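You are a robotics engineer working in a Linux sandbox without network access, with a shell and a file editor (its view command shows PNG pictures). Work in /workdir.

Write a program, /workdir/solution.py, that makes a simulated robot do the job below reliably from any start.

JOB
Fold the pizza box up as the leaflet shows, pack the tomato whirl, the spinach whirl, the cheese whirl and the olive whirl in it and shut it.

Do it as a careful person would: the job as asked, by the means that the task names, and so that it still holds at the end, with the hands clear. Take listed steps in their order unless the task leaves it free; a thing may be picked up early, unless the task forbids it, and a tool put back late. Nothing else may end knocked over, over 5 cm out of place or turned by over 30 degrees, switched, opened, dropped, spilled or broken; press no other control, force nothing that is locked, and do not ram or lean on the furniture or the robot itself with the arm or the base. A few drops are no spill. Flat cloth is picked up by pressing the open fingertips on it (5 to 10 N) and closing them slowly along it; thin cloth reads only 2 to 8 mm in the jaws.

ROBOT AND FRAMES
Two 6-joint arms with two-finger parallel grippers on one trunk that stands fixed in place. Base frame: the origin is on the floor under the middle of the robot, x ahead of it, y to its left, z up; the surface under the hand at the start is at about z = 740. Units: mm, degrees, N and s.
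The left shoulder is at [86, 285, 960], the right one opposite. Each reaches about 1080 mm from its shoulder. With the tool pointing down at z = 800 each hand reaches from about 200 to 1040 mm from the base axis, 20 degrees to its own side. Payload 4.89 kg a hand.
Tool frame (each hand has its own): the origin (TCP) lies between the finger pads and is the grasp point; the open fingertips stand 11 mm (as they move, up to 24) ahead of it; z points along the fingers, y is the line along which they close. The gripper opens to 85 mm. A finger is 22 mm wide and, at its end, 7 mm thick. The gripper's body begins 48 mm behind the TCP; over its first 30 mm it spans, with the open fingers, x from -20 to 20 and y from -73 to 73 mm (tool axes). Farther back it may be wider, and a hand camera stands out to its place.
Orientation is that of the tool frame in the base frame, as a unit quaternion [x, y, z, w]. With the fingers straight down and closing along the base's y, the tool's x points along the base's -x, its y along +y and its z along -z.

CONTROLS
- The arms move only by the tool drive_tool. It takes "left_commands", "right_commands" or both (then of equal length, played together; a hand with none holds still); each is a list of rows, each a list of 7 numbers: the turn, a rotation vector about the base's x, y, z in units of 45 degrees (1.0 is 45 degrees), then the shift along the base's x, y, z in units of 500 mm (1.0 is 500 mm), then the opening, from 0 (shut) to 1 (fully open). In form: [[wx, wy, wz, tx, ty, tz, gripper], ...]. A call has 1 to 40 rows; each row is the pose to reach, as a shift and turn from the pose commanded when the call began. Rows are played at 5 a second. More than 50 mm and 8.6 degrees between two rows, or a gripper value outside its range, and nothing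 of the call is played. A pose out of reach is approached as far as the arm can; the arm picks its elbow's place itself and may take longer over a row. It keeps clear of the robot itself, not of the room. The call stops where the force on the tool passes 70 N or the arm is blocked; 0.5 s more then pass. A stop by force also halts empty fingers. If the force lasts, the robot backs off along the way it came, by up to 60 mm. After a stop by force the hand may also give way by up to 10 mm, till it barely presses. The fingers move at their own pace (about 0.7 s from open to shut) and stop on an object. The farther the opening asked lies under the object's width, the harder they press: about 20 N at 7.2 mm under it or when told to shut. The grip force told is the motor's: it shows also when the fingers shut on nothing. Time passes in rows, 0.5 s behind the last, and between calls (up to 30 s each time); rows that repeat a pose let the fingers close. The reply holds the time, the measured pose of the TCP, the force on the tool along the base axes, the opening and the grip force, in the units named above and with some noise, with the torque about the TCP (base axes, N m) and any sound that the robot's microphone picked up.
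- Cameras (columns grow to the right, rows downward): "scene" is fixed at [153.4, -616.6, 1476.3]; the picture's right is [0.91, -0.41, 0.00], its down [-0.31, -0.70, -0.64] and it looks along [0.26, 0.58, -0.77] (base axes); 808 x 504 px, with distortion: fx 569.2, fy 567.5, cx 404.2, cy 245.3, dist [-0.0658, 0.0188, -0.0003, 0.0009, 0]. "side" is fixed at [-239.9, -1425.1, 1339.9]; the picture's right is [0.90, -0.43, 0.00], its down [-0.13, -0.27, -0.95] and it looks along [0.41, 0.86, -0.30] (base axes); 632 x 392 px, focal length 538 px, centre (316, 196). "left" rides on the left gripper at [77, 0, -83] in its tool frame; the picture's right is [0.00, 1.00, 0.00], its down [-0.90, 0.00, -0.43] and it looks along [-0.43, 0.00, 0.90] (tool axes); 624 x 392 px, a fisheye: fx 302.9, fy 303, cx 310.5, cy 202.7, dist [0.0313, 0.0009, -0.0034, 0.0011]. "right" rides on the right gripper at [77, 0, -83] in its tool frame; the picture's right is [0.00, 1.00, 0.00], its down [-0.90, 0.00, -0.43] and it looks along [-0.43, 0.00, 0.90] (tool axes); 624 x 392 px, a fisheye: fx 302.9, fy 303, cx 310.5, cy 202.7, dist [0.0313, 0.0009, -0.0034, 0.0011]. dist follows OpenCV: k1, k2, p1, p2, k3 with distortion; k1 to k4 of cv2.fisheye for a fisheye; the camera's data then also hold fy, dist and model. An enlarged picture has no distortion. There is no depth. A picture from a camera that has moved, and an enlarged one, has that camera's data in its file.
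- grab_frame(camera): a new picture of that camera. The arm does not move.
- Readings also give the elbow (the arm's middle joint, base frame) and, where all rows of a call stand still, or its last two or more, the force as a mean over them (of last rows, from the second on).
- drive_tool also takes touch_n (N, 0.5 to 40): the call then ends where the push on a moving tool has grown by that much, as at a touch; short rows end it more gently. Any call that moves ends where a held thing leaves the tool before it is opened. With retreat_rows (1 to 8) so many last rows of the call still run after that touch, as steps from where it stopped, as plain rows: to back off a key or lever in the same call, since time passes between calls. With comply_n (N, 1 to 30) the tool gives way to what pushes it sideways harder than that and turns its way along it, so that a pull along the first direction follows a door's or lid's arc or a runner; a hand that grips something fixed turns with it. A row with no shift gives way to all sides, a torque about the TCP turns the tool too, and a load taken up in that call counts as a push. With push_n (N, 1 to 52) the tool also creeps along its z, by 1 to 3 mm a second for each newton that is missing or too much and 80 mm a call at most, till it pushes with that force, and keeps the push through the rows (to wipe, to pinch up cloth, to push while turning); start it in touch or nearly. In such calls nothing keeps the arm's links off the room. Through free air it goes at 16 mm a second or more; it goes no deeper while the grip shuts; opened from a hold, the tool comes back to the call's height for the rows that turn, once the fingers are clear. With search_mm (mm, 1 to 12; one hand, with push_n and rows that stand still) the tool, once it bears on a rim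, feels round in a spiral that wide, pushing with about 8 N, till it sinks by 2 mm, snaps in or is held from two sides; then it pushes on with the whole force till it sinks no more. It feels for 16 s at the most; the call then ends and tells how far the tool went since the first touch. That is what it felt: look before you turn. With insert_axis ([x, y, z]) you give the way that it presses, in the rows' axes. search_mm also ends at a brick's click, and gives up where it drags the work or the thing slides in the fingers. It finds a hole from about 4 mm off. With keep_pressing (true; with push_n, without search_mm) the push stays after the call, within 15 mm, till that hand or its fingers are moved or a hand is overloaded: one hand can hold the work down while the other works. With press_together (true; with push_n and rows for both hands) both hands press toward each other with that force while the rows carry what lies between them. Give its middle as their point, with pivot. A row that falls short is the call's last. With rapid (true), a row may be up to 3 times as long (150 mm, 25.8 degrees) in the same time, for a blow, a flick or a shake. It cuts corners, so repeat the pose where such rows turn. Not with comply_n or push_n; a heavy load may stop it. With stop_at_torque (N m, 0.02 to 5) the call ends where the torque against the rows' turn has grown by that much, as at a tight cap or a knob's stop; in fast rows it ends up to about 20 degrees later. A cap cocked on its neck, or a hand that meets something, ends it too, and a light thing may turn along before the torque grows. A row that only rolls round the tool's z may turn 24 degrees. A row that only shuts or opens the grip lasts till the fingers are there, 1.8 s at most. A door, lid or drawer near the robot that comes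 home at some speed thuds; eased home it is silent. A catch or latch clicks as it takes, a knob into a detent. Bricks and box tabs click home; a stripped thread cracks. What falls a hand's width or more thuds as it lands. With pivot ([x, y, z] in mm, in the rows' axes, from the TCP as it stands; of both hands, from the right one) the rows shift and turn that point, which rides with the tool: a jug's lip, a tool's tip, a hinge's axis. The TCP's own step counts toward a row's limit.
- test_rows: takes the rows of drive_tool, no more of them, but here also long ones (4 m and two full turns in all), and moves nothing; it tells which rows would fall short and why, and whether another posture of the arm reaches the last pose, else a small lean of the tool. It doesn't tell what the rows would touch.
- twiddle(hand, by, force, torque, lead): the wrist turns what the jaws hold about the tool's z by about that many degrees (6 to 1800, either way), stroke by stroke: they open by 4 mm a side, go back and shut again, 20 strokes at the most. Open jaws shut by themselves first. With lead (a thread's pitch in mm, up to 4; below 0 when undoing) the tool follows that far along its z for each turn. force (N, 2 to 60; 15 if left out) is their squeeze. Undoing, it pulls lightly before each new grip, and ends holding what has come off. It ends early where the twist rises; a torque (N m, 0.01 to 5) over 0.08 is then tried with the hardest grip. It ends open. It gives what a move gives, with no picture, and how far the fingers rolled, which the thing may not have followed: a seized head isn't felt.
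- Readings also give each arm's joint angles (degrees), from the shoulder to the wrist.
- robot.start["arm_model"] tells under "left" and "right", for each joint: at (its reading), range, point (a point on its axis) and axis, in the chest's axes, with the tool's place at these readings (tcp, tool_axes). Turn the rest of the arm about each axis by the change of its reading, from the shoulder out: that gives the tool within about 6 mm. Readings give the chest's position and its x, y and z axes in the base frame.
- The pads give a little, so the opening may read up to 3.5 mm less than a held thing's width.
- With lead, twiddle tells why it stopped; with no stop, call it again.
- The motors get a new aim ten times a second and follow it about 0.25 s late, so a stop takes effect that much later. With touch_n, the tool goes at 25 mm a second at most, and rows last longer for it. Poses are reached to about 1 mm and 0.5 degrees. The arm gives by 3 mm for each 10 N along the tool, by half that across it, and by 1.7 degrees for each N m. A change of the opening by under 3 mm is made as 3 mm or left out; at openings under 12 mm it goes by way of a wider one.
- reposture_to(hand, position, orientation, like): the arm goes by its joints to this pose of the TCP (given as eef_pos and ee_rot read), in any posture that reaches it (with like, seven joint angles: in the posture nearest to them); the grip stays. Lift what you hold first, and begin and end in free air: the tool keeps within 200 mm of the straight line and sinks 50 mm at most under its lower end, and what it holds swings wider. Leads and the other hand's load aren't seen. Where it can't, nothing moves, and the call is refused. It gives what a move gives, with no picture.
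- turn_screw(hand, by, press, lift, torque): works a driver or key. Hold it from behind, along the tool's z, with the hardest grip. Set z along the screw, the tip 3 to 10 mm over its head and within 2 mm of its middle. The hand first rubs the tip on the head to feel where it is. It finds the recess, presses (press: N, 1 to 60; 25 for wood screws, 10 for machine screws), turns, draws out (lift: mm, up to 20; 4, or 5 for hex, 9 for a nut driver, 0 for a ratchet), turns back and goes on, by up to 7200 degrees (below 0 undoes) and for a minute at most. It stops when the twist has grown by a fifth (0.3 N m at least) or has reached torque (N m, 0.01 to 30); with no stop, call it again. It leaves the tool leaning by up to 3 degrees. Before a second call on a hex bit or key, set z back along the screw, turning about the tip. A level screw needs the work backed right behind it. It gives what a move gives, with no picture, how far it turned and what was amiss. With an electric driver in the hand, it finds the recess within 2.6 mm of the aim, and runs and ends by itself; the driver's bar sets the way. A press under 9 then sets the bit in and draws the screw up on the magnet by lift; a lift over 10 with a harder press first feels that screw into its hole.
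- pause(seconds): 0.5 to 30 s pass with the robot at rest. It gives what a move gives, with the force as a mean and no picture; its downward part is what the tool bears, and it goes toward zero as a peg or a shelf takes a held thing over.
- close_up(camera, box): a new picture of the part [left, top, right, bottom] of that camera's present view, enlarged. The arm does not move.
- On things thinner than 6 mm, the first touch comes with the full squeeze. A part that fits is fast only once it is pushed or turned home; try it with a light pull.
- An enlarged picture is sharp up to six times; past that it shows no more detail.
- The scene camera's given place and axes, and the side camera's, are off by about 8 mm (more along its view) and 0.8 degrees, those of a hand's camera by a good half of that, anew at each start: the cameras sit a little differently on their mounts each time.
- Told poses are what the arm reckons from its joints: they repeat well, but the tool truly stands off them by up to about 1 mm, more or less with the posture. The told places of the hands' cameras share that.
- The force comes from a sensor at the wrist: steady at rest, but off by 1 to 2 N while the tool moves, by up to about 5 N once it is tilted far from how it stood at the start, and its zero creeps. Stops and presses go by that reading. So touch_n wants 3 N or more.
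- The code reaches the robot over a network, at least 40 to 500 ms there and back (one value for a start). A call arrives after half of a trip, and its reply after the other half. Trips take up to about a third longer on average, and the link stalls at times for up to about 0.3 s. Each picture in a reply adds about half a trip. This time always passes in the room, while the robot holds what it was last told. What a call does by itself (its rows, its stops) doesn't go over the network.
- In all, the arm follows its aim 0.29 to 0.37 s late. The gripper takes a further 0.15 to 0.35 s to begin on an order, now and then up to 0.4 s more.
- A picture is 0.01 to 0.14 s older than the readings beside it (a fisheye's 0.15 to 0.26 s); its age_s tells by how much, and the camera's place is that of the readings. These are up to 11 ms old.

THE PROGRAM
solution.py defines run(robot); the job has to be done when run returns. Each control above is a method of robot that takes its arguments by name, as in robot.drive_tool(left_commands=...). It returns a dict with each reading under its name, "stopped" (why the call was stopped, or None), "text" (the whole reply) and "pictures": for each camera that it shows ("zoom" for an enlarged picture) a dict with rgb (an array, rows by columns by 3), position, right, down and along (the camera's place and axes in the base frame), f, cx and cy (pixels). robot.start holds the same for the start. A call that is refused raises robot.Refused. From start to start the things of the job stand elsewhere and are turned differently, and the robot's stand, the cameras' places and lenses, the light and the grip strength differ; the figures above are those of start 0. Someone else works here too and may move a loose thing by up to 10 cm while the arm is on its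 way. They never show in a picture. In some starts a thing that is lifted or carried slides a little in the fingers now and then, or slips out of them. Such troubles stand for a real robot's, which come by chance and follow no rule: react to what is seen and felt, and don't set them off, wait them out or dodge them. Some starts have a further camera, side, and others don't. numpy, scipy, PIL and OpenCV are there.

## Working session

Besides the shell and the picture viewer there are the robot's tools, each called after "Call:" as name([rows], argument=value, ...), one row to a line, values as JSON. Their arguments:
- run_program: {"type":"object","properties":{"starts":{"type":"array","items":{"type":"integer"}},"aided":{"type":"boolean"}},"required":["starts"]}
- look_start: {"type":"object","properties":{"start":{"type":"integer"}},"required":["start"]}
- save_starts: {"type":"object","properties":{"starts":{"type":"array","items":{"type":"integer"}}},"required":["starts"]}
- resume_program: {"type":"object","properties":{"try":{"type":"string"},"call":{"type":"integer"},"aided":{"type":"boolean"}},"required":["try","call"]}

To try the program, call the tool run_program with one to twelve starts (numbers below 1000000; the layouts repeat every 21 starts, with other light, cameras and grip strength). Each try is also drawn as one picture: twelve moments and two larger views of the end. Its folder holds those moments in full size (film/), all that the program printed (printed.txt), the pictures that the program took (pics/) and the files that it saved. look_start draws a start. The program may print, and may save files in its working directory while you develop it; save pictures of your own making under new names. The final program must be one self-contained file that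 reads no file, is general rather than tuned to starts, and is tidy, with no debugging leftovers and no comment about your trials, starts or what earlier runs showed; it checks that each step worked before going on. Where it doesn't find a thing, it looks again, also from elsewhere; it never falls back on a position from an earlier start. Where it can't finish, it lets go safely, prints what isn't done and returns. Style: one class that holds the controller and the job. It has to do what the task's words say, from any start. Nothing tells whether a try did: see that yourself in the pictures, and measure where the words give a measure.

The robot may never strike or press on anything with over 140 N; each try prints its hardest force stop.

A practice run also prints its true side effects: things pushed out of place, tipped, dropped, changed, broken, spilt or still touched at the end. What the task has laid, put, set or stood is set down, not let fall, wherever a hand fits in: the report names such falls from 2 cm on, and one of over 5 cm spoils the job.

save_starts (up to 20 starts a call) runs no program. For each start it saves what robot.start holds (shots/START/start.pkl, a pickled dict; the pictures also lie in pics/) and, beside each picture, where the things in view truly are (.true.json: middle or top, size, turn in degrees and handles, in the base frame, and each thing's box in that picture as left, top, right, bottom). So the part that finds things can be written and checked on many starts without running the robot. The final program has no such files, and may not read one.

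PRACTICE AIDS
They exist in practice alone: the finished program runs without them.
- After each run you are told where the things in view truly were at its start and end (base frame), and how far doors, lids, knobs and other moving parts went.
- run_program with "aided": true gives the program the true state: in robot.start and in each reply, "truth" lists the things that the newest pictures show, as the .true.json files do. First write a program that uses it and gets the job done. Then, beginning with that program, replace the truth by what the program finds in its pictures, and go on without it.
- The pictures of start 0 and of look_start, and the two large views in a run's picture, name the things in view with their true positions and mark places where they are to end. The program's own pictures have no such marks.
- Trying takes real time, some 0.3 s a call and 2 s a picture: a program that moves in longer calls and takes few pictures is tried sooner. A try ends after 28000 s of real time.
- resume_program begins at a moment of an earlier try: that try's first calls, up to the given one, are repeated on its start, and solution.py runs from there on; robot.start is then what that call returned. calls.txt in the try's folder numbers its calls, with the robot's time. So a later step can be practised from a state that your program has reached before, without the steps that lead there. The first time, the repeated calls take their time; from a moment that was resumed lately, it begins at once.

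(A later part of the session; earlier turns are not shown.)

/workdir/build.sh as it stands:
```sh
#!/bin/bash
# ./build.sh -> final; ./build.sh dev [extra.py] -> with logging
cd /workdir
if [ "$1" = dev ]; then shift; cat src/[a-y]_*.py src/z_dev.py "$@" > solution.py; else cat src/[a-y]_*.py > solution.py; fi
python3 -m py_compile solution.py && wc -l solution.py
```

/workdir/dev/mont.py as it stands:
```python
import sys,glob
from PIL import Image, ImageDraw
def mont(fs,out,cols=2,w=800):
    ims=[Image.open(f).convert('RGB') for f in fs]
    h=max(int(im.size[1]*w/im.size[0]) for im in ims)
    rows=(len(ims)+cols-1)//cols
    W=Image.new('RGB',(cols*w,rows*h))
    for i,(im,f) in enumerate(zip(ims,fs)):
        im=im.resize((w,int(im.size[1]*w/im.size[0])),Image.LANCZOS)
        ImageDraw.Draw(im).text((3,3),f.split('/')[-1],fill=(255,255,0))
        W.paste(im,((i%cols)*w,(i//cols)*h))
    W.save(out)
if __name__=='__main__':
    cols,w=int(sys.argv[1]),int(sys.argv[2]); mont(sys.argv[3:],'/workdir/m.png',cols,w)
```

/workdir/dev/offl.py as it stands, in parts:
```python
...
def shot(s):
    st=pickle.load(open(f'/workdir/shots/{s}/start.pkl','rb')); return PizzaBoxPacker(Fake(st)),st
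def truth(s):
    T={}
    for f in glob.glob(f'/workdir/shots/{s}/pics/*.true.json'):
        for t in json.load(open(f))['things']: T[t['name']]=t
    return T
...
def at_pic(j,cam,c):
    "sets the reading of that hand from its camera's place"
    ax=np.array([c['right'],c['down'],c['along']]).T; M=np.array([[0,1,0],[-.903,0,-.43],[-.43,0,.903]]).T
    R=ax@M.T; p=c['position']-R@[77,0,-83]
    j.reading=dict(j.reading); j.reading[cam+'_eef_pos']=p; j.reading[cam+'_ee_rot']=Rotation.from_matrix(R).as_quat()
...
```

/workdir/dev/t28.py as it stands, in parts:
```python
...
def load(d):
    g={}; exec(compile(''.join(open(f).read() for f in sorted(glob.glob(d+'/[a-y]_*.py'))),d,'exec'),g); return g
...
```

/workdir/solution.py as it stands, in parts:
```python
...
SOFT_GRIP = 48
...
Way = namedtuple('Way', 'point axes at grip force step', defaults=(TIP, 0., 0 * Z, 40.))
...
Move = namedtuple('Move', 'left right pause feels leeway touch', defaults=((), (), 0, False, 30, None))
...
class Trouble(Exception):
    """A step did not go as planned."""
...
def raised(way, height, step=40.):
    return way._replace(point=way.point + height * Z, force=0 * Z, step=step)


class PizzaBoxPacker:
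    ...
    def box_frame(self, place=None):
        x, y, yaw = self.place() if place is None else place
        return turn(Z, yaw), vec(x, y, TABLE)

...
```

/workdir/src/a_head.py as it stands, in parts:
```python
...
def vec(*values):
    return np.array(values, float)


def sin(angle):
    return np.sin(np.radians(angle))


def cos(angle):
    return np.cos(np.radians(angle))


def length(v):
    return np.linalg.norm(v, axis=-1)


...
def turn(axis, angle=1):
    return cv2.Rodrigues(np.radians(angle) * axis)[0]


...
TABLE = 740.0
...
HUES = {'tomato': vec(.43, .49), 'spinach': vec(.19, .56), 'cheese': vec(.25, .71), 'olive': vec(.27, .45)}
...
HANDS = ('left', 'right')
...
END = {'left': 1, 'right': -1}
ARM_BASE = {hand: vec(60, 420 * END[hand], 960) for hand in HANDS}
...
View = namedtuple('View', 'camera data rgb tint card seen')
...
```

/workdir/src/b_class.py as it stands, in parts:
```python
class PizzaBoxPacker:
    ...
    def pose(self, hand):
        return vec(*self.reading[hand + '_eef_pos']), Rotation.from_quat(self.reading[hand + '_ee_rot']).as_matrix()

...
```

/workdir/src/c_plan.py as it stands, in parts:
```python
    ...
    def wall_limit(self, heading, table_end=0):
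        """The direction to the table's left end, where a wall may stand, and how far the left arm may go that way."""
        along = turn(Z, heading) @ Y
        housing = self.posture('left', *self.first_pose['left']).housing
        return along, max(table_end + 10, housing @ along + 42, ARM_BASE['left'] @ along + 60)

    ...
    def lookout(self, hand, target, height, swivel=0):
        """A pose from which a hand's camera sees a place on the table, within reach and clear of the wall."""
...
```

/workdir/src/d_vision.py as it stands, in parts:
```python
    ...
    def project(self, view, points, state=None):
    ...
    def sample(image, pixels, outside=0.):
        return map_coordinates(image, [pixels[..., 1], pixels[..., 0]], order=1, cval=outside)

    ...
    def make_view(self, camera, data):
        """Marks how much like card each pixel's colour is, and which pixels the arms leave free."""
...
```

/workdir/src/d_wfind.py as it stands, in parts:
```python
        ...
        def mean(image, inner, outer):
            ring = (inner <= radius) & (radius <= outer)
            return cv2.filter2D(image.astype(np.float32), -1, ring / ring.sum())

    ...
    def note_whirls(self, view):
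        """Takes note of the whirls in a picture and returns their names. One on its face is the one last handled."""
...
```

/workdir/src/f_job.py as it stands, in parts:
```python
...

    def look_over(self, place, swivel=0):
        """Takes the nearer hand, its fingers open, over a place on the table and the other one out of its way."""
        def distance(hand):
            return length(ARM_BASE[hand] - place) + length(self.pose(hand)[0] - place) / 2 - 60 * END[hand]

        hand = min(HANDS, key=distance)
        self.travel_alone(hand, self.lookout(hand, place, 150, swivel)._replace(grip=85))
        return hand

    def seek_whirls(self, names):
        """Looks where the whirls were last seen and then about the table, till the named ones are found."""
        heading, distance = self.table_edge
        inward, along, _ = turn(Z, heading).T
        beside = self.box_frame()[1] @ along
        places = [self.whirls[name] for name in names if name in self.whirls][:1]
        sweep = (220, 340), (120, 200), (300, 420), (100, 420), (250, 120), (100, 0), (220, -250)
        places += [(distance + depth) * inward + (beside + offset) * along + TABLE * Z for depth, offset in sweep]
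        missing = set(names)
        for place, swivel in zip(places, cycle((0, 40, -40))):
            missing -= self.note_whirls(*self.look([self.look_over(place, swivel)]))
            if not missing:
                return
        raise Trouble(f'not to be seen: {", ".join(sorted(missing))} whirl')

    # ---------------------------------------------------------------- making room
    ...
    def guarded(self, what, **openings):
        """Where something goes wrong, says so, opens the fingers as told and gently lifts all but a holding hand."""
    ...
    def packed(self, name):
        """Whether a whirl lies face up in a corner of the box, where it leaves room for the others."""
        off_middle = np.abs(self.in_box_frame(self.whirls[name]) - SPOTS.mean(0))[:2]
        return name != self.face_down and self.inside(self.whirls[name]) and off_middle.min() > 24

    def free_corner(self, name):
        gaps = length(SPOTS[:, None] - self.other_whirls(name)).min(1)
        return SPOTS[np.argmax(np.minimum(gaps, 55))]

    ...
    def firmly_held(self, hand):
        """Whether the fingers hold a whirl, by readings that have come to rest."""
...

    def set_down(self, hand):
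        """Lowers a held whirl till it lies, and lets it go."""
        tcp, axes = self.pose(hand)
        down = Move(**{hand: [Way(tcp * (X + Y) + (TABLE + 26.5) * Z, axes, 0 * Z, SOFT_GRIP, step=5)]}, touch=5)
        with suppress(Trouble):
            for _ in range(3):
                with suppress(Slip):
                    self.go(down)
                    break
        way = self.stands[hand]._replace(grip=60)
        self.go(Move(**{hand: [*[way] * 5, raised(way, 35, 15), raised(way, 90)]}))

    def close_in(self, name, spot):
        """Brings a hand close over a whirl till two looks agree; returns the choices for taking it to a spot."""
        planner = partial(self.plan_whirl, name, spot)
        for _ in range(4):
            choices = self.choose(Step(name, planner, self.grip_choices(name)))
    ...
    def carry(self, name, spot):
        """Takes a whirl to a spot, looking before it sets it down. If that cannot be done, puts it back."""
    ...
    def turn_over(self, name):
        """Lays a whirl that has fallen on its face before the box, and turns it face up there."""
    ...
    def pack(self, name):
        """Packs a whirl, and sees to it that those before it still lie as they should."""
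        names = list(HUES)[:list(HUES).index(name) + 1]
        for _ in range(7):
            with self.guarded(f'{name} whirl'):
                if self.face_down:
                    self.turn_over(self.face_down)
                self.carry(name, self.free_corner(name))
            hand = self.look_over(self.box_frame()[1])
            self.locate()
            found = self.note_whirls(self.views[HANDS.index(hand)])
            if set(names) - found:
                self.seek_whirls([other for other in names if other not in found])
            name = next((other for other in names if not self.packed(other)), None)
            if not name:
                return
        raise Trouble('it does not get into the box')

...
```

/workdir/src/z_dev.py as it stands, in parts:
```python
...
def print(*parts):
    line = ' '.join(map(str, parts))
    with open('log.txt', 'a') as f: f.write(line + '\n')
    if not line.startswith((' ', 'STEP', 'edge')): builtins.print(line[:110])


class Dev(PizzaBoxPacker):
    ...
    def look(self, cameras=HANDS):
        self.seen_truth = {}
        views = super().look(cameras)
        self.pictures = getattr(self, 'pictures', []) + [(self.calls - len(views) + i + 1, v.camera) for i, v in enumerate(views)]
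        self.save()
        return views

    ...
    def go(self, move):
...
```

```bash
cd /workdir; grep -n "def plan_whirl" -A 42 src/e_steps.py; cat runs/084_start1060/printed.txt; cat runs/084_start1070/printed.txt; ls shots | tr '\n' ' '; python - <<'EOF'
import json,glob
print(json.load(open(glob.glob('/workdir/shots/11/pics/*scene.true.json')[0]))['things'][:8])
EOF
```

```text
256:    def plan_whirl(self, name, spot, angles, hand, azimuth, lean, turned):
257-        """Takes a whirl between the fingers, softly, and brings it over a spot."""
258-        source = self.in_box_frame(self.whirls[name]) + (23 + 11 * sin(lean)) * Z
259-
260-        def pick(back, grip, step=40):
261-            axes = turn(Z, azimuth) @ tool(0, lean)
262-            return Way(source - back * axes[:, 2], axes, 10 * Z, grip, step=step)
263-
264-        held = pick(0, SOFT_GRIP)
265-        diagonal = turn(Z, 180 - END[hand] * turned) @ tool(0, max(0, lean - 20))
266-        return Plan(None, None, [
267-            Move(**{hand: [pick(90, 72)]}),
268-            Move(**{hand: [pick(45, 72)]}),
269-            Move(**{hand: [pick(22, 72, 5), pick(0, 72, 2.5)]}, touch=4),
270-            Move(**{hand: [held] * 6}),
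271-            Move(**{hand: [raised(held, 12, 6), raised(held, 56, 30)]}),
272-            Move(**{hand: [held._replace(point=spot + 78 * Z, axes=diagonal, step=30)]})])
273-
274-    @staticmethod
275-    def plan_turn_over(angles, hand, azimuth):
276-        """Turns a whirl on the table over by two quarter turns, standing it on its rim in between."""
277-        axes = [turn(Z, azimuth) @ tool(0, lean) for lean in np.linspace(-55, 35, 7)]
278-        moves = []
279-        for start, end, lying in ((11.5, 28, axes[0]), (27, 12.5, axes[-1])):
280-            arc = [Way(TURNING_SPOT + 42 * Z, turned, 10 * Z - 8 * Z @ lying, SOFT_GRIP) for turned in axes]
281-            taken, laid = raised(arc[0], start - 42, 8), raised(arc[-1], end - 42, 5)
282-            coming = arc[::-1] if moves else [raised(taken, 100), raised(taken, 30)]
283-            moves += [[way._replace(grip=68) for way in (*coming, taken)], [taken] * 6,
284-                      [arc[0]._replace(step=8), *arc, laid], [laid._replace(grip=68)] * 6]
285-        return Plan(None, None, [Move(**{hand: ways}) for ways in (*moves, [raised(moves[-1][0], 100, 15)])])
286-
287-    # ---------------------------------------------------------------- the leaflet's steps
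288-
289-    def folding_steps(self):
290-        """The steps up to the open box: sides, ears, front wall, inner wall, back wall, wings and flap."""
291-        stances = dict(lean=(0, 15, 30), swing=(0, 30, 60))
292-        lifts = dict(stances, pressure=(18, 15, 13))
293-        flanks, swings, steps = ('near', 'far'), stances['swing'], []
294-        for flank, sign in FLANKS.items():
295-            name, edges = f'{flank} side', {hand: (sign * SIDE_EDGE * X, -62 * END[hand]) for hand in HANDS}
296-            steps.append(Step(name, partial(self.plan_fold, name, edges, 151), dict(hand=HANDS[::sign], **lifts),
297-                              {name: 86, f'{flank} front ear': -13, f'{flank} back ear': -13}, {name: (76, 100)}))
298-        for (end, hand, top, rest), flank in product((('back', 'right', 152, 91), ('front', 'left', 138, 82)), FLANKS):
spinach whirl: it does not stay in the fingers
cheese whirl: it does not stay in the fingers
The box is folded, packed and shut.
spinach whirl: it does not stay in the fingers
spinach whirl: stopped in row 6 (left hand): the force on the tool changed by as much as was asked; the commanded pose now lies on the row's line, as far along as the tool got
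spinach whirl: stopped in row 5 (left hand): the force on the tool changed by as much as was asked; the commanded pose now lies on the row's line, as far along as the tool got
The box is folded, packed and shut.
0 1 10 105 106 109 11 110 111 114 115 12 120 121 122 125 126 127 13 130 131 132 135 136 14 143 146 15 16 17 18 19 2 20 26 3 4 47 5 6 68 7 8 89 9 [{'name': 'pizza box', 'centre': [622.0, -404.0, 741.0], 'size': [163.0, 173.0, 3.0], 'yaw': 131.0, 'tilt': 0, 'foot_top_z': [740.0, 743.0], 'box': [328, 242, 421, 324]}, {'name': 'tomato whirl', 'centre': [823.0, -160.0, 761.0], 'size': [54.0, 54.0, 23.0], 'yaw': 160.0, 'tilt': 0, 'foot_top_z': [750.0, 773.0], 'box': [394, 169, 414, 188]}, {'name': 'pizza box inside', 'top': [621.0, -405.0, 743.0], 'size': [136.0, 136.0], 'yaw': 131.0}, {'name': 'spinach whirl', 'centre': [904.0, -190.0, 761.0], 'size': [54.0, 54.0, 23.0], 'yaw': -130.0, 'tilt': 0, 'foot_top_z': [750.0, 773.0], 'box': [425, 166, 445, 185]}, {'name': 'cheese whirl', 'centre': [854.0, -76.0, 761.0], 'size': [54.0, 54.0, 23.0], 'yaw': -60.0, 'tilt': 0, 'foot_top_z': [750.0, 773.0], 'box': [390, 146, 409, 163]}, {'name': 'olive whirl', 'centre': [935.0, -105.0, 761.0], 'size': [54.0, 54.0, 23.0], 'yaw': 10.0, 'tilt': 0, 'foot_top_z': [750.0, 773.0], 'box': [420, 144, 439, 161]}, {'name': 'pizza box back wall', 'centre': [539.0, -477.0, 741.0], 'moves': 'turns', 'axis': [-0.66, 0.75, 0.0], 'pivot': [557.0, -461.0, 741.0], 'now': -0.0, 'shut_open': [90.0, 0.0], 'box': [319, 299, 394, 344]}, {'name': 'pizza box right back ear', 'centre': [470.0, -397.0, 741.0], 'handles': [[457.0, -414.0, 741.0]], 'moves': 'turns', 'axis': [-0.66, 0.75, 0.0], 'pivot': [490.0, -379.0, 741.0], 'now': 0.0, 'shut_open': [90.0, 0.0], 'box': [304, 291, 327, 318]}]
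```

```bash
cd /workdir; cat > dev/t41.py <<'EOF'
exec(open('/workdir/dev/offl.py').read())
E={}
for f in sorted(glob.glob('/workdir/runs/*/notes.pkl')):
    s=int(f.split('start')[1].split('/')[0].split('_')[0])%21
    try: n=pickle.load(open(f,'rb')); e=[v['edge'] for v in n.values() if v.get('edge')]
    except Exception as x: continue
    if e: E[s]=e[-1]
pickle.dump(E,open('/workdir/dev/edges.pkl','wb')); print({k:(round(v[0]),round(v[1])) for k,v in sorted(E.items())})
for s in range(21):
    T=truth(s); h,d=E[s]; inward,along,_=turn(Z,h).T; b=vec(*T['pizza box']['centre'])@along
    print(s,[(round(vec(*T[n+' whirl']['centre'])@inward-d),round(vec(*T[n+' whirl']['centre'])@along-b)) for n in HUES if n+' whirl' in T])
EOF
python dev/t41.py
```

```text
{0: (0, 280), 1: (0, 283), 2: (0, 581), 3: (0, 531), 4: (0, 380), 5: (0, 382), 6: (0, 482), 7: (-45, 531), 8: (0, 580), 9: (0, 480), 10: (0, 482), 11: (-45, 532), 12: (0, 580), 13: (0, 581), 14: (0, 481), 15: (0, 682), 16: (0, 580), 17: (0, 530), 18: (0, 632), 19: (0, 580), 20: (0, 530)}
0 [(271, 230), (303, 309), (188, 264), (220, 343)]
1 [(356, 288), (360, 374), (266, 293), (270, 379)]
2 [(235, 421), (161, 379), (280, 343), (205, 301)]
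3 [(187, 439), (211, 356), (274, 464), (298, 382)]
4 [(307, 442), (277, 362), (392, 410), (361, 330)]
5 [(195, 408), (244, 338), (269, 460), (318, 389)]
6 [(283, 291), (268, 376), (194, 276), (180, 360)]
7 [(242, 330), (169, 375), (195, 253), (121, 298)]
8 [(243, 458), (159, 442), (259, 369), (175, 354)]
9 [(235, 347), (305, 396), (183, 421), (253, 470)]
10 [(148, 377), (126, 293), (235, 354), (213, 271)]
11 [(163, 315), (242, 351), (126, 396), (203, 433)]
12 [(334, 309), (301, 388), (251, 274), (218, 354)]
13 [(211, 327), (173, 404), (131, 287), (92, 364)]
14 [(249, 386), (173, 347), (290, 305), (213, 267)]
15 [(158, 378), (85, 332), (206, 302), (133, 256)]
16 [(230, 308), (315, 320), (218, 397), (303, 409)]
17 [(223, 317), (137, 319), (221, 227), (135, 229)]
18 [(347, 234), (356, 320), (257, 244), (267, 330)]
19 [(252, 273), (321, 325), (198, 345), (266, 397)]
20 [(158, 349), (84, 304), (205, 272), (132, 227)]
```

```bash
cd /workdir; cat > dev/t42.py <<'EOF'
exec(open('/workdir/dev/offl.py').read())
E=pickle.load(open('/workdir/dev/edges.pkl','rb'))
M=np.array([[0,1,0],[-.903,0,-.43],[-.43,0,.903]]).T
base=load('/workdir/runs/084_start1061/pics/014_left.png')
def visible(j,hand,way,P,view_cache={}):
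    tcp=way.point-way.axes@way.at; ax=way.axes@M; pos=tcp+way.axes@vec(77,0,-83)
    d=dict(base,position=pos,right=ax[:,0],down=ax[:,1],along=ax[:,2])
    if 'seen' not in view_cache:
        at_pic(j,'left',base); j.reading['left_opening']=85; j.reading['right_eef_pos']=vec(0,-900,1500); view_cache['seen']=j.make_view('left',base).seen
    v=View(hand,d,None,None,None,None)
    ring=np.array([(36*cos(a),36*sin(a),0) for a in range(0,360,30)]); ring=np.vstack([ring*.6,ring*.01])
    px=j.project(v,P[:,None]+ring+21*Z); ok=(j.sample(view_cache['seen'],px)>.9).all(1)
    px=j.project(v,P[:,None]+ring/.6+21*Z); ok&=(j.sample(np.ones((392,624)),px)>.9).all(1)
    slant=length((P-pos)[:,:2])/(pos[2]-TABLE)
    return ok&(slant<1.33)&(np.abs(P-pos)[:,:2].max(1)<295),slant,pos
def run(sweep,heights,show=True):
  tot=[]
  for s in range(21):
    j,st=shot(s); T=truth(s); h,d=E[s]; inward,along,_=turn(Z,h).T; b=vec(*T['pizza box']['centre'])@along
    j.wall=j.wall_limit(h); P=np.array([T[n+' whirl']['centre'] for n in HUES],float); P[:,2]=TABLE
    G=np.array([(d+a)*inward+(b+o)*along+TABLE*Z for a in range(60,400,20) for o in range(-200,500,20)])
    rows=[];cover=0
    for (depth,offset),swivel,height in zip(sweep,cycle((0,40,-40)),heights):
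        place=(d+depth)*inward+(b+offset)*along+TABLE*Z
        hand=min(HANDS,key=lambda hand:length(ARM_BASE[hand]-place)-60*END[hand])
        way=j.lookout(hand,place,height,swivel); ok,sl,pos=visible(j,hand,way,P); rows.append(ok); cover=cover+visible(j,hand,way,G)[0]
    rows=np.array(rows); tot.append((rows.sum(0).min(),rows.argmax(0).max()))
    if show: print(s,rows.sum(0),'first',rows.argmax(0),'cover %.2f'%(cover>0).mean())
  return np.array(tot)
old=(220, 340), (120, 200), (300, 420), (100, 420), (250, 120), (100, 0), (220, -250)
run(old,[150]*7)
print(run(old,[200]*7,False).T)
print(run(old,[240]*7,False).T)
EOF
python dev/t42.py
```

```text
0 [2 4 4 4] first [1 0 0 0] cover 0.99
1 [2 3 4 4] first [0 0 0 0] cover 1.00
2 [2 4 3 4] first [0 0 0 0] cover 0.99
3 [1 4 1 4] first [0 0 0 0] cover 0.99
4 [1 4 1 2] first [2 0 2 0] cover 1.00
5 [3 4 3 3] first [0 0 0 0] cover 0.99
6 [4 4 5 4] first [0 0 0 0] cover 1.00
7 [2 2 4 2] first [0 0 0 0] cover 0.80
8 [2 1 3 3] first [0 0 0 0] cover 0.97
9 [4 3 2 2] first [0 0 0 0] cover 0.99
10 [5 5 4 4] first [0 0 0 0] cover 0.99
11 [3 2 2 2] first [0 0 0 0] cover 0.93
12 [2 2 4 4] first [0 0 0 0] cover 0.99
13 [4 3 5 3] first [0 0 0 1] cover 0.99
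14 [4 4 4 4] first [0 0 0 0] cover 0.99
15 [3 3 5 5] first [0 1 0 0] cover 0.99
16 [4 2 3 2] first [0 0 0 0] cover 0.99
17 [4 5 4 4] first [0 0 0 0] cover 0.99
18 [3 2 4 3] first [0 0 0 0] cover 0.98
19 [3 2 4 2] first [0 0 0 0] cover 0.99
20 [3 3 5 5] first [0 1 0 0] cover 0.99
[[3 2 2 2 1 3 4 2 1 3 4 2 2 3 4 3 3 4 2 2 3]
 [0 0 0 0 2 0 0 2 0 0 0 0 0 1 0 1 0 0 0 0 1]]
[[4 3 2 2 2 3 4 1 1 3 4 2 2 3 4 4 2 5 1 2 3]
 [0 0 0 0 0 0 0 1 0 0 0 0 0 0 0 0 0 0 0 0 1]]
```

```bash
cd /workdir; cat > dev/t43.py <<'EOF'
exec(open('/workdir/dev/t42.py').read().split('def run(')[0])
P0='/workdir/runs/084_start1061/pics/'
j,st=shot(11); h,d=E[11]; print(j.first_pose['left'][0], j.wall_limit(h))
at_pic(j,'left',load(P0+'000_left.png')); j.first_pose['left']=j.pose('left'); print(j.first_pose['left'][0], j.wall_limit(h)); j.wall=j.wall_limit(h)
T=truth(11); inward,along,_=turn(Z,h).T; b=vec(*T['pizza box']['centre'])@along
P=np.array([T[n+' whirl']['centre'] for n in HUES],float); P[:,2]=TABLE
print(P@along)
for f in ('014','016','019','021'): print(load(P0+f+'_left.png')['position'])
np.set_printoptions(precision=2)
for height in (150,200,240):
  for (depth,offset),swivel in zip(((220, 340), (120, 200), (300, 420), (100, 420)),cycle((0,40,-40))):
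    place=(d+depth)*inward+(b+offset)*along+TABLE*Z
    way=j.lookout('left',place,height,swivel); print(height,place,way.point,visible(j,'left',way,P))
  for p in P:
    for swivel in (0,40,-40):
      way=j.lookout('left',p,height,swivel); print('  over',swivel,visible(j,'left',way,P)[:2])
EOF
python dev/t43.py
```

```text
[ 559.7   22.4 1064.4] (array([0.7, 0.7, 0. ]), np.float64(561.0217185977791))
[ 559.3   39.5 1066. ] (array([0.7, 0.7, 0. ]), np.float64(569.1028994772569))
[468.8 504.9 550.1 586.9]
[ 646.5 -100.2  934.9]
[ 582.1 -171.5  982.6]
[ 748.6 -123.4  945.6]
[569.6 -14.7 934.4]
150 [ 881.2  -182.37  740.  ] [ 744.37 -173.93  880.  ] (array([ True, False,  True, False]), array([0.95, 1.4 , 1.07, 1.48]), array([ 647.5 , -102.88,  934.08]))
150 [ 711.49 -210.65  740.  ] [ 672.71 -191.    887.34] (array([ True, False, False, False]), array([0.99, 1.33, 1.19, 1.48]), array([ 583.21, -173.25,  982.37]))
150 [ 994.34 -182.37  740.  ] [ 811.3  -223.51  882.34] (array([False,  True, False, False]), array([0.39, 0.81, 0.56, 0.9 ]), array([ 750.26, -125.27,  945.42]))
150 [852.91 -40.94 740.  ] [674.68 -77.1  880.  ] (array([False, False, False, False]), array([1.49, 1.94, 1.49, 1.93]), array([570.82, -16.73, 934.08]))
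  over 0 (array([ True, False,  True, False]), array([1.22, 1.66, 1.26, 1.69]))
  over 40 (array([ True,  True, False, False]), array([0.9 , 1.27, 1.08, 1.4 ]))
  over -40 (array([ True,  True,  True,  True]), array([0.76, 1.14, 0.78, 1.15]))
  over 0 (array([ True,  True,  True,  True]), array([0.63, 1.02, 0.85, 1.17]))
  over 40 (array([ True,  True,  True, False]), array([0.85, 1.24, 1.11, 1.43]))
  over -40 (array([ True,  True, False,  True]), array([0.67, 1.09, 0.73, 1.13]))
  over 0 (array([False, False, False, False]), array([1.37, 1.81, 1.37, 1.8 ]))
  over 40 (array([ True, False, False, False]), array([1.24, 1.66, 1.35, 1.74]))
  over -40 (array([ True, False,  True, False]), array([1.23, 1.63, 1.17, 1.59]))
  over 0 (array([ True, False,  True, False]), array([1.01, 1.46, 1.12, 1.54]))
  over 40 (array([ True,  True,  True, False]), array([0.9 , 1.31, 1.09, 1.45]))
  over -40 (array([ True,  True,  True,  True]), array([0.85, 1.26, 0.83, 1.24]))
200 [ 881.2  -182.37  740.  ] [ 754.32 -181.23  933.16] (array([ True,  True,  True,  True]), array([0.61, 0.93, 0.72, 1.01]), array([ 666.49, -116.81, 1007.28]))
200 [ 711.49 -210.65  740.  ] [ 666.37 -184.87  937.34] (array([ True, False, False, False]), array([0.84, 1.12, 1.  , 1.24]), array([ 576.87, -167.11, 1032.37]))
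200 [ 994.34 -182.37  740.  ] [ 787.03 -207.87  932.34] (array([False,  True, False, False]), array([0.43, 0.76, 0.52, 0.82]), array([ 726.  , -109.63,  995.42]))
200 [852.91 -40.94 740.  ] [649.72 -62.6  930.  ] (array([ True, False, False, False]), array([1.31, 1.66, 1.3 , 1.65]), array([545.86,  -2.22, 984.08]))
  over 0 (array([ True,  True,  True, False]), array([0.8 , 1.12, 0.85, 1.15]))
  over 40 (array([ True, False,  True, False]), array([0.99, 1.33, 1.07, 1.38]))
  over -40 (array([ True,  True,  True, False]), array([0.94, 1.26, 0.88, 1.22]))
  over 0 (array([ True,  True,  True,  True]), array([0.77, 1.13, 0.86, 1.18]))
  over 40 (array([ True,  True,  True,  True]), array([0.57, 0.85, 0.79, 1.01]))
  over -40 (array([ True,  True, False,  True]), array([0.41, 0.72, 0.48, 0.77]))
  over 0 (array([ True, False,  True, False]), array([1.2 , 1.55, 1.2 , 1.55]))
  over 40 (array([ True, False, False, False]), array([1.11, 1.45, 1.18, 1.5 ]))
  over -40 (array([ True, False,  True, False]), array([1.1 , 1.43, 1.05, 1.39]))
  over 0 (array([ True,  True,  True,  True]), array([0.65, 0.97, 0.75, 1.04]))
  over 40 (array([ True,  True,  True, False]), array([0.83, 1.16, 0.96, 1.26]))
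  over -40 (array([ True,  True,  True,  True]), array([0.8 , 1.12, 0.77, 1.1 ]))
240 [ 881.2  -182.37  740.  ] [ 742.58 -172.62  973.16] (array([ True,  True,  True,  True]), array([0.57, 0.85, 0.66, 0.91]), array([ 654.75, -108.2 , 1047.28]))
240 [ 711.49 -210.65  740.  ] [ 661.3  -179.96  977.34] (array([ True, False, False, False]), array([0.76, 1.  , 0.89, 1.11]), array([ 571.81, -162.21, 1072.37]))
240 [ 994.34 -182.37  740.  ] [ 767.62 -195.36  972.34] (array([ True,  True, False, False]), array([0.45, 0.74, 0.5 , 0.77]), array([ 706.59,  -97.12, 1035.42]))
240 [852.91 -40.94 740.  ] [647.44 -33.31 970.  ] (array([ True, False, False, False]), array([1.18, 1.48, 1.15, 1.45]), array([ 543.58,   27.07, 1024.08]))
  over 0 (array([ True,  True,  True, False]), array([0.74, 1.02, 0.77, 1.04]))
  over 40 (array([ True, False,  True, False]), array([0.93, 1.22, 0.98, 1.26]))
  over -40 (array([ True,  True,  True, False]), array([0.89, 1.17, 0.84, 1.13]))
  over 0 (array([ True,  True,  True, False]), array([0.74, 1.05, 0.8 , 1.09]))
  over 40 (array([ True,  True,  True,  True]), array([0.53, 0.78, 0.71, 0.91]))
  over -40 (array([ True,  True, False,  True]), array([0.4 , 0.68, 0.45, 0.71]))
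  over 0 (array([ True, False, False, False]), array([1.12, 1.42, 1.11, 1.41]))
  over 40 (array([ True, False, False, False]), array([1.  , 1.29, 1.03, 1.32]))
  over -40 (array([ True, False,  True, False]), array([1.02, 1.3 , 0.95, 1.24]))
  over 0 (array([ True,  True,  True, False]), array([0.84, 1.14, 0.86, 1.16]))
  over 40 (array([ True, False,  True, False]), array([0.79, 1.08, 0.89, 1.15]))
  over -40 (array([ True,  True,  True,  True]), array([0.77, 1.05, 0.74, 1.03]))
```

```bash
cd /workdir; python - <<'EOF'
p='/workdir/src/f_job.py'; s=open(p).read()
def rep(a,b):
    global s
    assert s.count(a)==1,a
    s=s.replace(a,b)
rep('''    def set_down(self, hand):
        """Lowers a held whirl till it lies, and lets it go."""
        tcp, axes = self.pose(hand)
        down = Move(**{hand: [Way(tcp * (X + Y) + (TABLE + 26.5) * Z, axes, 0 * Z, SOFT_GRIP, step=5)]}, touch=5)
        with suppress(Trouble):
            for _ in range(3):
                with suppress(Slip):
                    self.go(down)
                    break
        way = self.stands[hand]._replace(grip=60)
        self.go(Move(**{hand: [*[way] * 5, raised(way, 35, 15), raised(way, 90)]}))
''','''    def set_down(self, hand):
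        """Lowers a held whirl till it lies, and lets it go."""
        tcp, axes = self.pose(hand)
        down = Move(**{hand: [Way(tcp * (X + Y) + (TABLE + 26.5) * Z, axes, 0 * Z, SOFT_GRIP, step=5)]}, touch=5)
        with suppress(Trouble):
            for _ in range(3):
                with suppress(Slip):
                    self.go(down)
                    break
                if not self.firmly_held(hand):
                    break
        held, way = self.firmly_held(hand), self.stands[hand]._replace(grip=60)
        self.go(Move(**{hand: [*[way] * 5, raised(way, 35, 15), raised(way, 90)]}))
        if not held:
            raise Trouble('it has left the fingers before it lay')
''')
rep('''        """Packs a whirl, and sees to it that those before it still lie as they should."""
        names = list(HUES)[:list(HUES).index(name) + 1]
        for _ in range(7):
            with self.guarded(f'{name} whirl'):
                if self.face_down:
                    self.turn_over(self.face_down)
                self.carry(name, self.free_corner(name))
''','''        """Packs a whirl, taking it up again if it has fallen, and sees that those before it lie as they should."""
        names = list(HUES)[:list(HUES).index(name) + 1]
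        for attempt in range(9):
            laid = False
            with self.guarded(f'{name} whirl'):
                if self.face_down:
                    self.turn_over(self.face_down)
                self.carry(name, self.free_corner(name))
                laid = True
''')
rep('''            name = next((other for other in names if not self.packed(other)), None)
''','''            if laid or attempt > 5:
                name = next((other for other in names if not self.packed(other)), None)
''')
open(p,'w').write(s)
p='/workdir/src/d_wfind.py'; s=open(p).read()
if 'def seek_whirls' not in s: p='/workdir/src/f_job.py'; s=open(p).read()
rep('''    def look_over(self, place, swivel=0):''','''    def look_over(self, place, height=150, swivel=0):''')
rep('''self.lookout(hand, place, 150, swivel)''','''self.lookout(hand, place, height, swivel)''')
a=s.index('    def seek_whirls'); b=s.index("        raise Trouble(f'not to be seen: {")
s=s[:a]+'''    def seek_whirls(self, names):
        """Looks for whirls where they were last seen and about the table; then by the others, and from higher up."""
        heading, distance = self.table_edge
        inward, along, _ = turn(Z, heading).T
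        beside = self.box_frame()[1] @ along
        sweep = [(distance + depth) * inward + (beside + offset) * along + TABLE * Z for depth, offset
                 in ((220, 340), (120, 200), (300, 420), (100, 420), (250, 120), (100, 0), (220, -250))]
        missing = set(names)
        for clues, height, swivels in ((list(names)[:1], 150, (0, 40, -40)), (HUES, 200, (-40, 0, 40))):
            places = [self.whirls[name] for name in clues if name in self.whirls] + sweep
            for place, swivel in zip(places, cycle(swivels)):
                missing -= self.note_whirls(*self.look([self.look_over(place, height, swivel)]))
                if not missing:
                    return
'''+s[b:]
open(p,'w').write(s)
EOF
./build.sh; grep -n "look_over" solution.py src/z_dev.py; awk 'length>120' solution.py; cat src/z_dev.py | sed -n 1,107p
```

```text
1424 solution.py
solution.py:1121:    def look_over(self, place, height=150, swivel=0):
solution.py:1141:                missing -= self.note_whirls(*self.look([self.look_over(place, height, swivel)]))
solution.py:1393:            hand = self.look_over(self.box_frame()[1])


np.set_printoptions(precision=1, suppress=True, linewidth=250)
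TRUE_NAMES = {n: 'pizza box ' + n.replace('far', 'left').replace('near', 'right').replace('wing', 'lid wing').replace('flap', 'lid flap') for n in PANELS}
SHORT = {n: ''.join(w[0] for w in n.split()) if ' ' in n else n[:3] for n in PANELS}
PIV = {'front wall': (0, 86.5), 'back wall': (0, -86.5), 'left side': (81.5, 0), 'right side': (-81.5, 0), 'pizza box': (0, 0)}


import builtins


def print(*parts):
    line = ' '.join(map(str, parts))
    with open('log.txt', 'a') as f: f.write(line + '\n')
    if not line.startswith((' ', 'STEP', 'edge')): builtins.print(line[:110])


class Dev(PizzaBoxPacker):
    truth, verbose, calls, only = [], True, 0, None

    def call(self, control, **arguments):
        reply = super().call(control, **arguments)
        self.calls += 1
        if reply.get('truth'): self.truth = reply['truth']
        if control == 'grab_frame': self.seen_truth.update({t['name']: t for t in reply.get('truth') or []})
        odd = [l for l in reply['text'].split('\n') if l and not l.startswith(('left_', 'right_', 'time_s', 'chest', 'stops so')) and 'joints allow' not in l]
        if odd and control == 'drive_tool': print('   >>', ' '.join(odd)[:260])
        return reply

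    def true_state(self, things):
        now = {t['name']: t for t in things}
        state = {n: now[k]['now'] for n, k in TRUE_NAMES.items() if k in now and 'now' in now[k]}
        now = {k.replace('pizza box ', ''): t for k, t in now.items()}
        a, b = [q for n, q in PIV.items() if n in now], [now[n].get('pivot', now[n]['centre'])[:2] for n in PIV if n in now]
        if len(a) >= 3:
            a, b = np.array(a, float), np.array(b, float); am, bm = a.mean(0), b.mean(0)
            H = (a - am).T @ (b - bm); yaw = np.degrees(np.arctan2(H[0, 1] - H[1, 0], H[0, 0] + H[1, 1]))
            state['place'] = vec(*(bm - turn(Z, yaw)[:2, :2] @ am), yaw)
        return state

    def look(self, cameras=HANDS):
        self.seen_truth = {}
        views = super().look(cameras)
        self.pictures = getattr(self, 'pictures', []) + [(self.calls - len(views) + i + 1, v.camera) for i, v in enumerate(views)]
        self.save()
        return views

    def save(self):
        import pickle
        self.notes = getattr(self, 'notes', {})
        self.notes[self.calls] = dict(state=dict(self.state), truth=dict(self.seen_truth), reading={k: v for k, v in self.reading.items() if k.startswith(HANDS)},
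                                      white=dict(self.white), whirls=dict(self.whirls), edge=self.table_edge, wall=self.wall, aimed=dict(self.aimed),
                                      stands={h: tuple(w) for h, w in self.stands.items()}, holder=self.holder, hold=self.hold and tuple(self.hold))
        pickle.dump(self.notes, open('notes.pkl', 'wb'))

    def fit(self, views, leeway):
        result = super().fit(views, leeway)
        true = self.true_state(self.seen_truth.values())
        print(' fit#%d %.2f' % (self.calls, result), self.place(), 'err', self.place() - true['place'] if 'place' in true else '',
              ' '.join('%s=%.0f/%s' % (SHORT[n], self.state[n], '%.0f' % true[n] if n in true else '?') for n in PANELS
                       if abs(self.state[n]) > 1 or abs(true.get(n, 0)) > 1), 't%.0f' % self.reading['time_s'])
        self.save()
        return result

    def find_whirls(self, view):
        found, under = super().find_whirls(view)
        if under: print(' undersides', *under)
        print(' whirls#%d' % self.calls, *('%s %s' % (n, (p - self.seen_truth[n + ' whirl']['centre'])[:2] if n + ' whirl' in self.seen_truth else p[:2]) for n, p in found.items()))
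        return found, under

    playing = False

    def play(self, *moves):
        self.playing = True
        try:
            super().play(*moves)
        finally:
            self.playing = False

    def go(self, move):
        before = self.true_state(self.truth)
        try:
            super().go(move)
        finally:
            if self.verbose and self.playing:
                axes, origin = self.box_frame(); out = []; true = self.true_state(self.truth)
                for hand in HANDS:
                    if getattr(move, hand):
                        way = getattr(move, hand)[-1]; p, R = self.pose(hand)
                        out += [hand[0], (p + R @ way.at - way.point) @ axes, self.force(hand) @ axes]
                        if way.grip or way.at[2] < 20: out += ['o%.1f g%.1f' % (self.reading[hand + '_opening'], self.reading[hand + '_grip_force'])]
                print('  #%d' % self.calls, *out, ' '.join('%s=%.0f' % (SHORT[n], true[n]) for n in PANELS if n in true and abs(true[n] - before.get(n, 0)) > 2),
                      self.place() - true['place'] if 'place' in true else '')

    def choose(self, step, places=None, failed=()):
        choices = super().choose(step, places, failed)
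        print('STEP', step.name, '#%d' % self.calls, *('%s=%s' % kv for kv in choices.items()), 't%.0f' % self.reading['time_s'])
        return choices

    def best_place(self, steps):
        place = super().best_place(steps)
        print('edge', vec(*self.table_edge), 'wall %.0f' % self.wall[1], 'place', place, 'mounts', *(vec(*(self.state[h, i] for i in range(6))) for h in HANDS))
        return place


def run(robot):
    Dev(robot).do_job()
```

```bash
cd /workdir; cat res.sh dev/k21.py; R=runs/084_start1070; grep -n -i "stop" $R/calls.txt | head; wc -l $R/calls.txt; sed -n 255,345p $R/calls.txt | awk '{printf "%s:%s:%s ", $1,$2,substr($4,1,2)}'; ls $R/pics/*.png | sed 's/.*\///' | sort -n | tail -90 | tr '\n' ' '
```

```text
#!/bin/bash
# ./res.sh extra.py RUN:CALL ... : dev build that starts from the noted state of that call; extra.py defines go_on(job)
cd /workdir
extra=$1; shift
python3 - "$@" > /tmp/state.py <<'PY'
import pickle, sys, base64
picked = []
for arg in sys.argv[1:]:
    run, call = arg.split(':'); call = int(call)
    notes = pickle.load(open(f'runs/{run}/notes.pkl', 'rb'))
    assert call in notes, (run, sorted(notes))
    picked.append({**notes[call], 'call': call})
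print(f'''
NOTE = {base64.b64encode(pickle.dumps(picked))!r}
def run(robot):
    import pickle, base64
    def off(n):
        s = robot.start
        if 'right_eef_pos' in s: return sum(length(vec(*s[h + '_eef_pos']) - n['reading'][h + '_eef_pos']) for h in HANDS)
        (h, d), = s['pictures'].items()
        return length(vec(*d['position']) - n['reading'][h + '_eef_pos'] - Rotation.from_quat(n['reading'][h + '_ee_rot']).apply([77, 0, -83]))
    n = min(pickle.loads(base64.b64decode(NOTE)), key=off)
    class Shim:
        Refused = robot.Refused
        start = {{**n['reading'], 'time_s': 0}}
        def __getattr__(self, k): return getattr(robot, k)
    job = Dev(Shim()); job.calls = n['call']
    job.state.update(n['state']); job.white, job.whirls, job.table_edge, job.aimed, job.wall = n['white'], n['whirls'], n['edge'], n['aimed'], n['wall']
    job.stands = {{h: Way(*w) for h, w in n['stands'].items()}}; job.holder, job.hold = n['holder'], n['hold'] and Way(*n['hold'])
    job.truth = list(n['truth'].values()); job.seen_truth = {{}}
    job.steps = {{s.name: s for s in job.folding_steps() + job.closing_steps()}}
    try:
        go_on(job)
    except Trouble as trouble:
        print('GAVE UP', trouble)
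''')
PY
./build.sh dev $extra /tmp/state.py
def go_on(job):
    for n in HUES: job.pack(n)
390 runs/084_start1070/calls.txt
255:607.7:gr 256:609.0:dr 257:612.6:dr 258:615.0:dr 259:616.2:pa 260:617.8:dr 261:618.9:pa 262:622.0:dr 263:623.1:pa 264:624.2:pa 265:625.4:pa 266:626.5:pa 267:627.6:pa 268:628.8:pa 269:630.0:pa 270:631.1:pa 271:632.2:pa 272:633.4:pa 273:634.5:pa 274:635.7:pa 275:637.9:dr 276:639.6:dr 277:639.7:gr 278:640.0:gr 279:645.1:dr 280:646.4:dr 281:646.5:gr 282:647.9:dr 283:648.0:gr 284:649.5:dr 285:651.2:dr 286:653.5:dr 287:657.9:dr 288:658.0:gr 289:658.3:gr 290:663.4:dr 291:664.6:dr 292:664.8:gr 293:666.2:dr 294:666.3:gr 295:667.7:dr 296:669.4:dr 297:671.6:dr 298:676.0:dr 299:676.2:gr 300:676.4:gr 301:681.8:dr 302:683.0:dr 303:683.2:gr 304:684.5:dr 305:684.7:gr 306:686.2:dr 307:689.8:dr 308:692.4:dr 309:693.5:pa 310:695.1:dr 311:696.3:pa 312:700.3:dr 313:701.5:pa 314:701.6:gr 315:701.9:gr 316:703.4:dr 317:704.5:pa 318:708.0:dr 319:711.2:dr 320:713.0:dr 321:713.1:gr 322:713.4:gr 323:717.6:dr 324:718.8:dr 325:718.9:gr 326:720.3:dr 327:720.5:gr 328:722.0:dr 329:725.6:dr 330:728.2:dr 331:729.3:pa 332:730.9:dr 333:732.1:pa 334:735.1:dr 335:736.2:pa 336:736.4:gr 337:736.6:gr 338:738.3:dr 339:739.5:pa 340:742.9:dr 341:746.1:dr 342:747.8:dr 343:747.9:gr 344:748.2:gr 345:752.3:dr 106_left.png 107_right.png 115_left.png 116_right.png 123_left.png 124_right.png 126_left.png 127_right.png 132_left.png 133_right.png 141_left.png 142_right.png 144_left.png 145_right.png 150_left.png 151_right.png 166_left.png 167_right.png 169_left.png 170_right.png 174_left.png 175_right.png 183_left.png 184_right.png 192_left.png 193_right.png 200_left.png 201_right.png 208_left.png 209_right.png 211_left.png 212_right.png 217_left.png 218_right.png 227_left.png 228_right.png 236_left.png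 237_right.png 246_left.png 247_right.png 249_left.png 250_right.png 254_left.png 255_right.png 265_left.png 266_right.png 271_left.png 273_left.png 282_left.png 283_right.png 290_left.png 291_right.png 294_left.png 296_left.png 319_left.png 320_right.png 323_left.png 325_left.png 330_left.png 331_right.png 335_left.png 337_left.png 342_left.png 343_right.png 346_left.png 348_left.png 358_left.png 359_right.png 365_left.png 366_right.png 369_left.png 371_left.png 380_left.png 381_right.png 388_left.png 389_right.png 392_left.png 394_left.png 403_left.png 404_right.png 411_left.png 412_right.png 414_left.png 415_right.png 422_left.png 423_right.png 425_left.png 426_right.png 435_left.png 436_right.png 
```

```bash
cd /workdir; P=runs/084_start1070/pics; python dev/mont.py 3 620 $P/296_left.png $P/319_left.png $P/320_right.png $P/325_left.png $P/330_left.png $P/337_left.png $P/342_left.png $P/348_left.png $P/365_left.png
```

```text
(no output)
```

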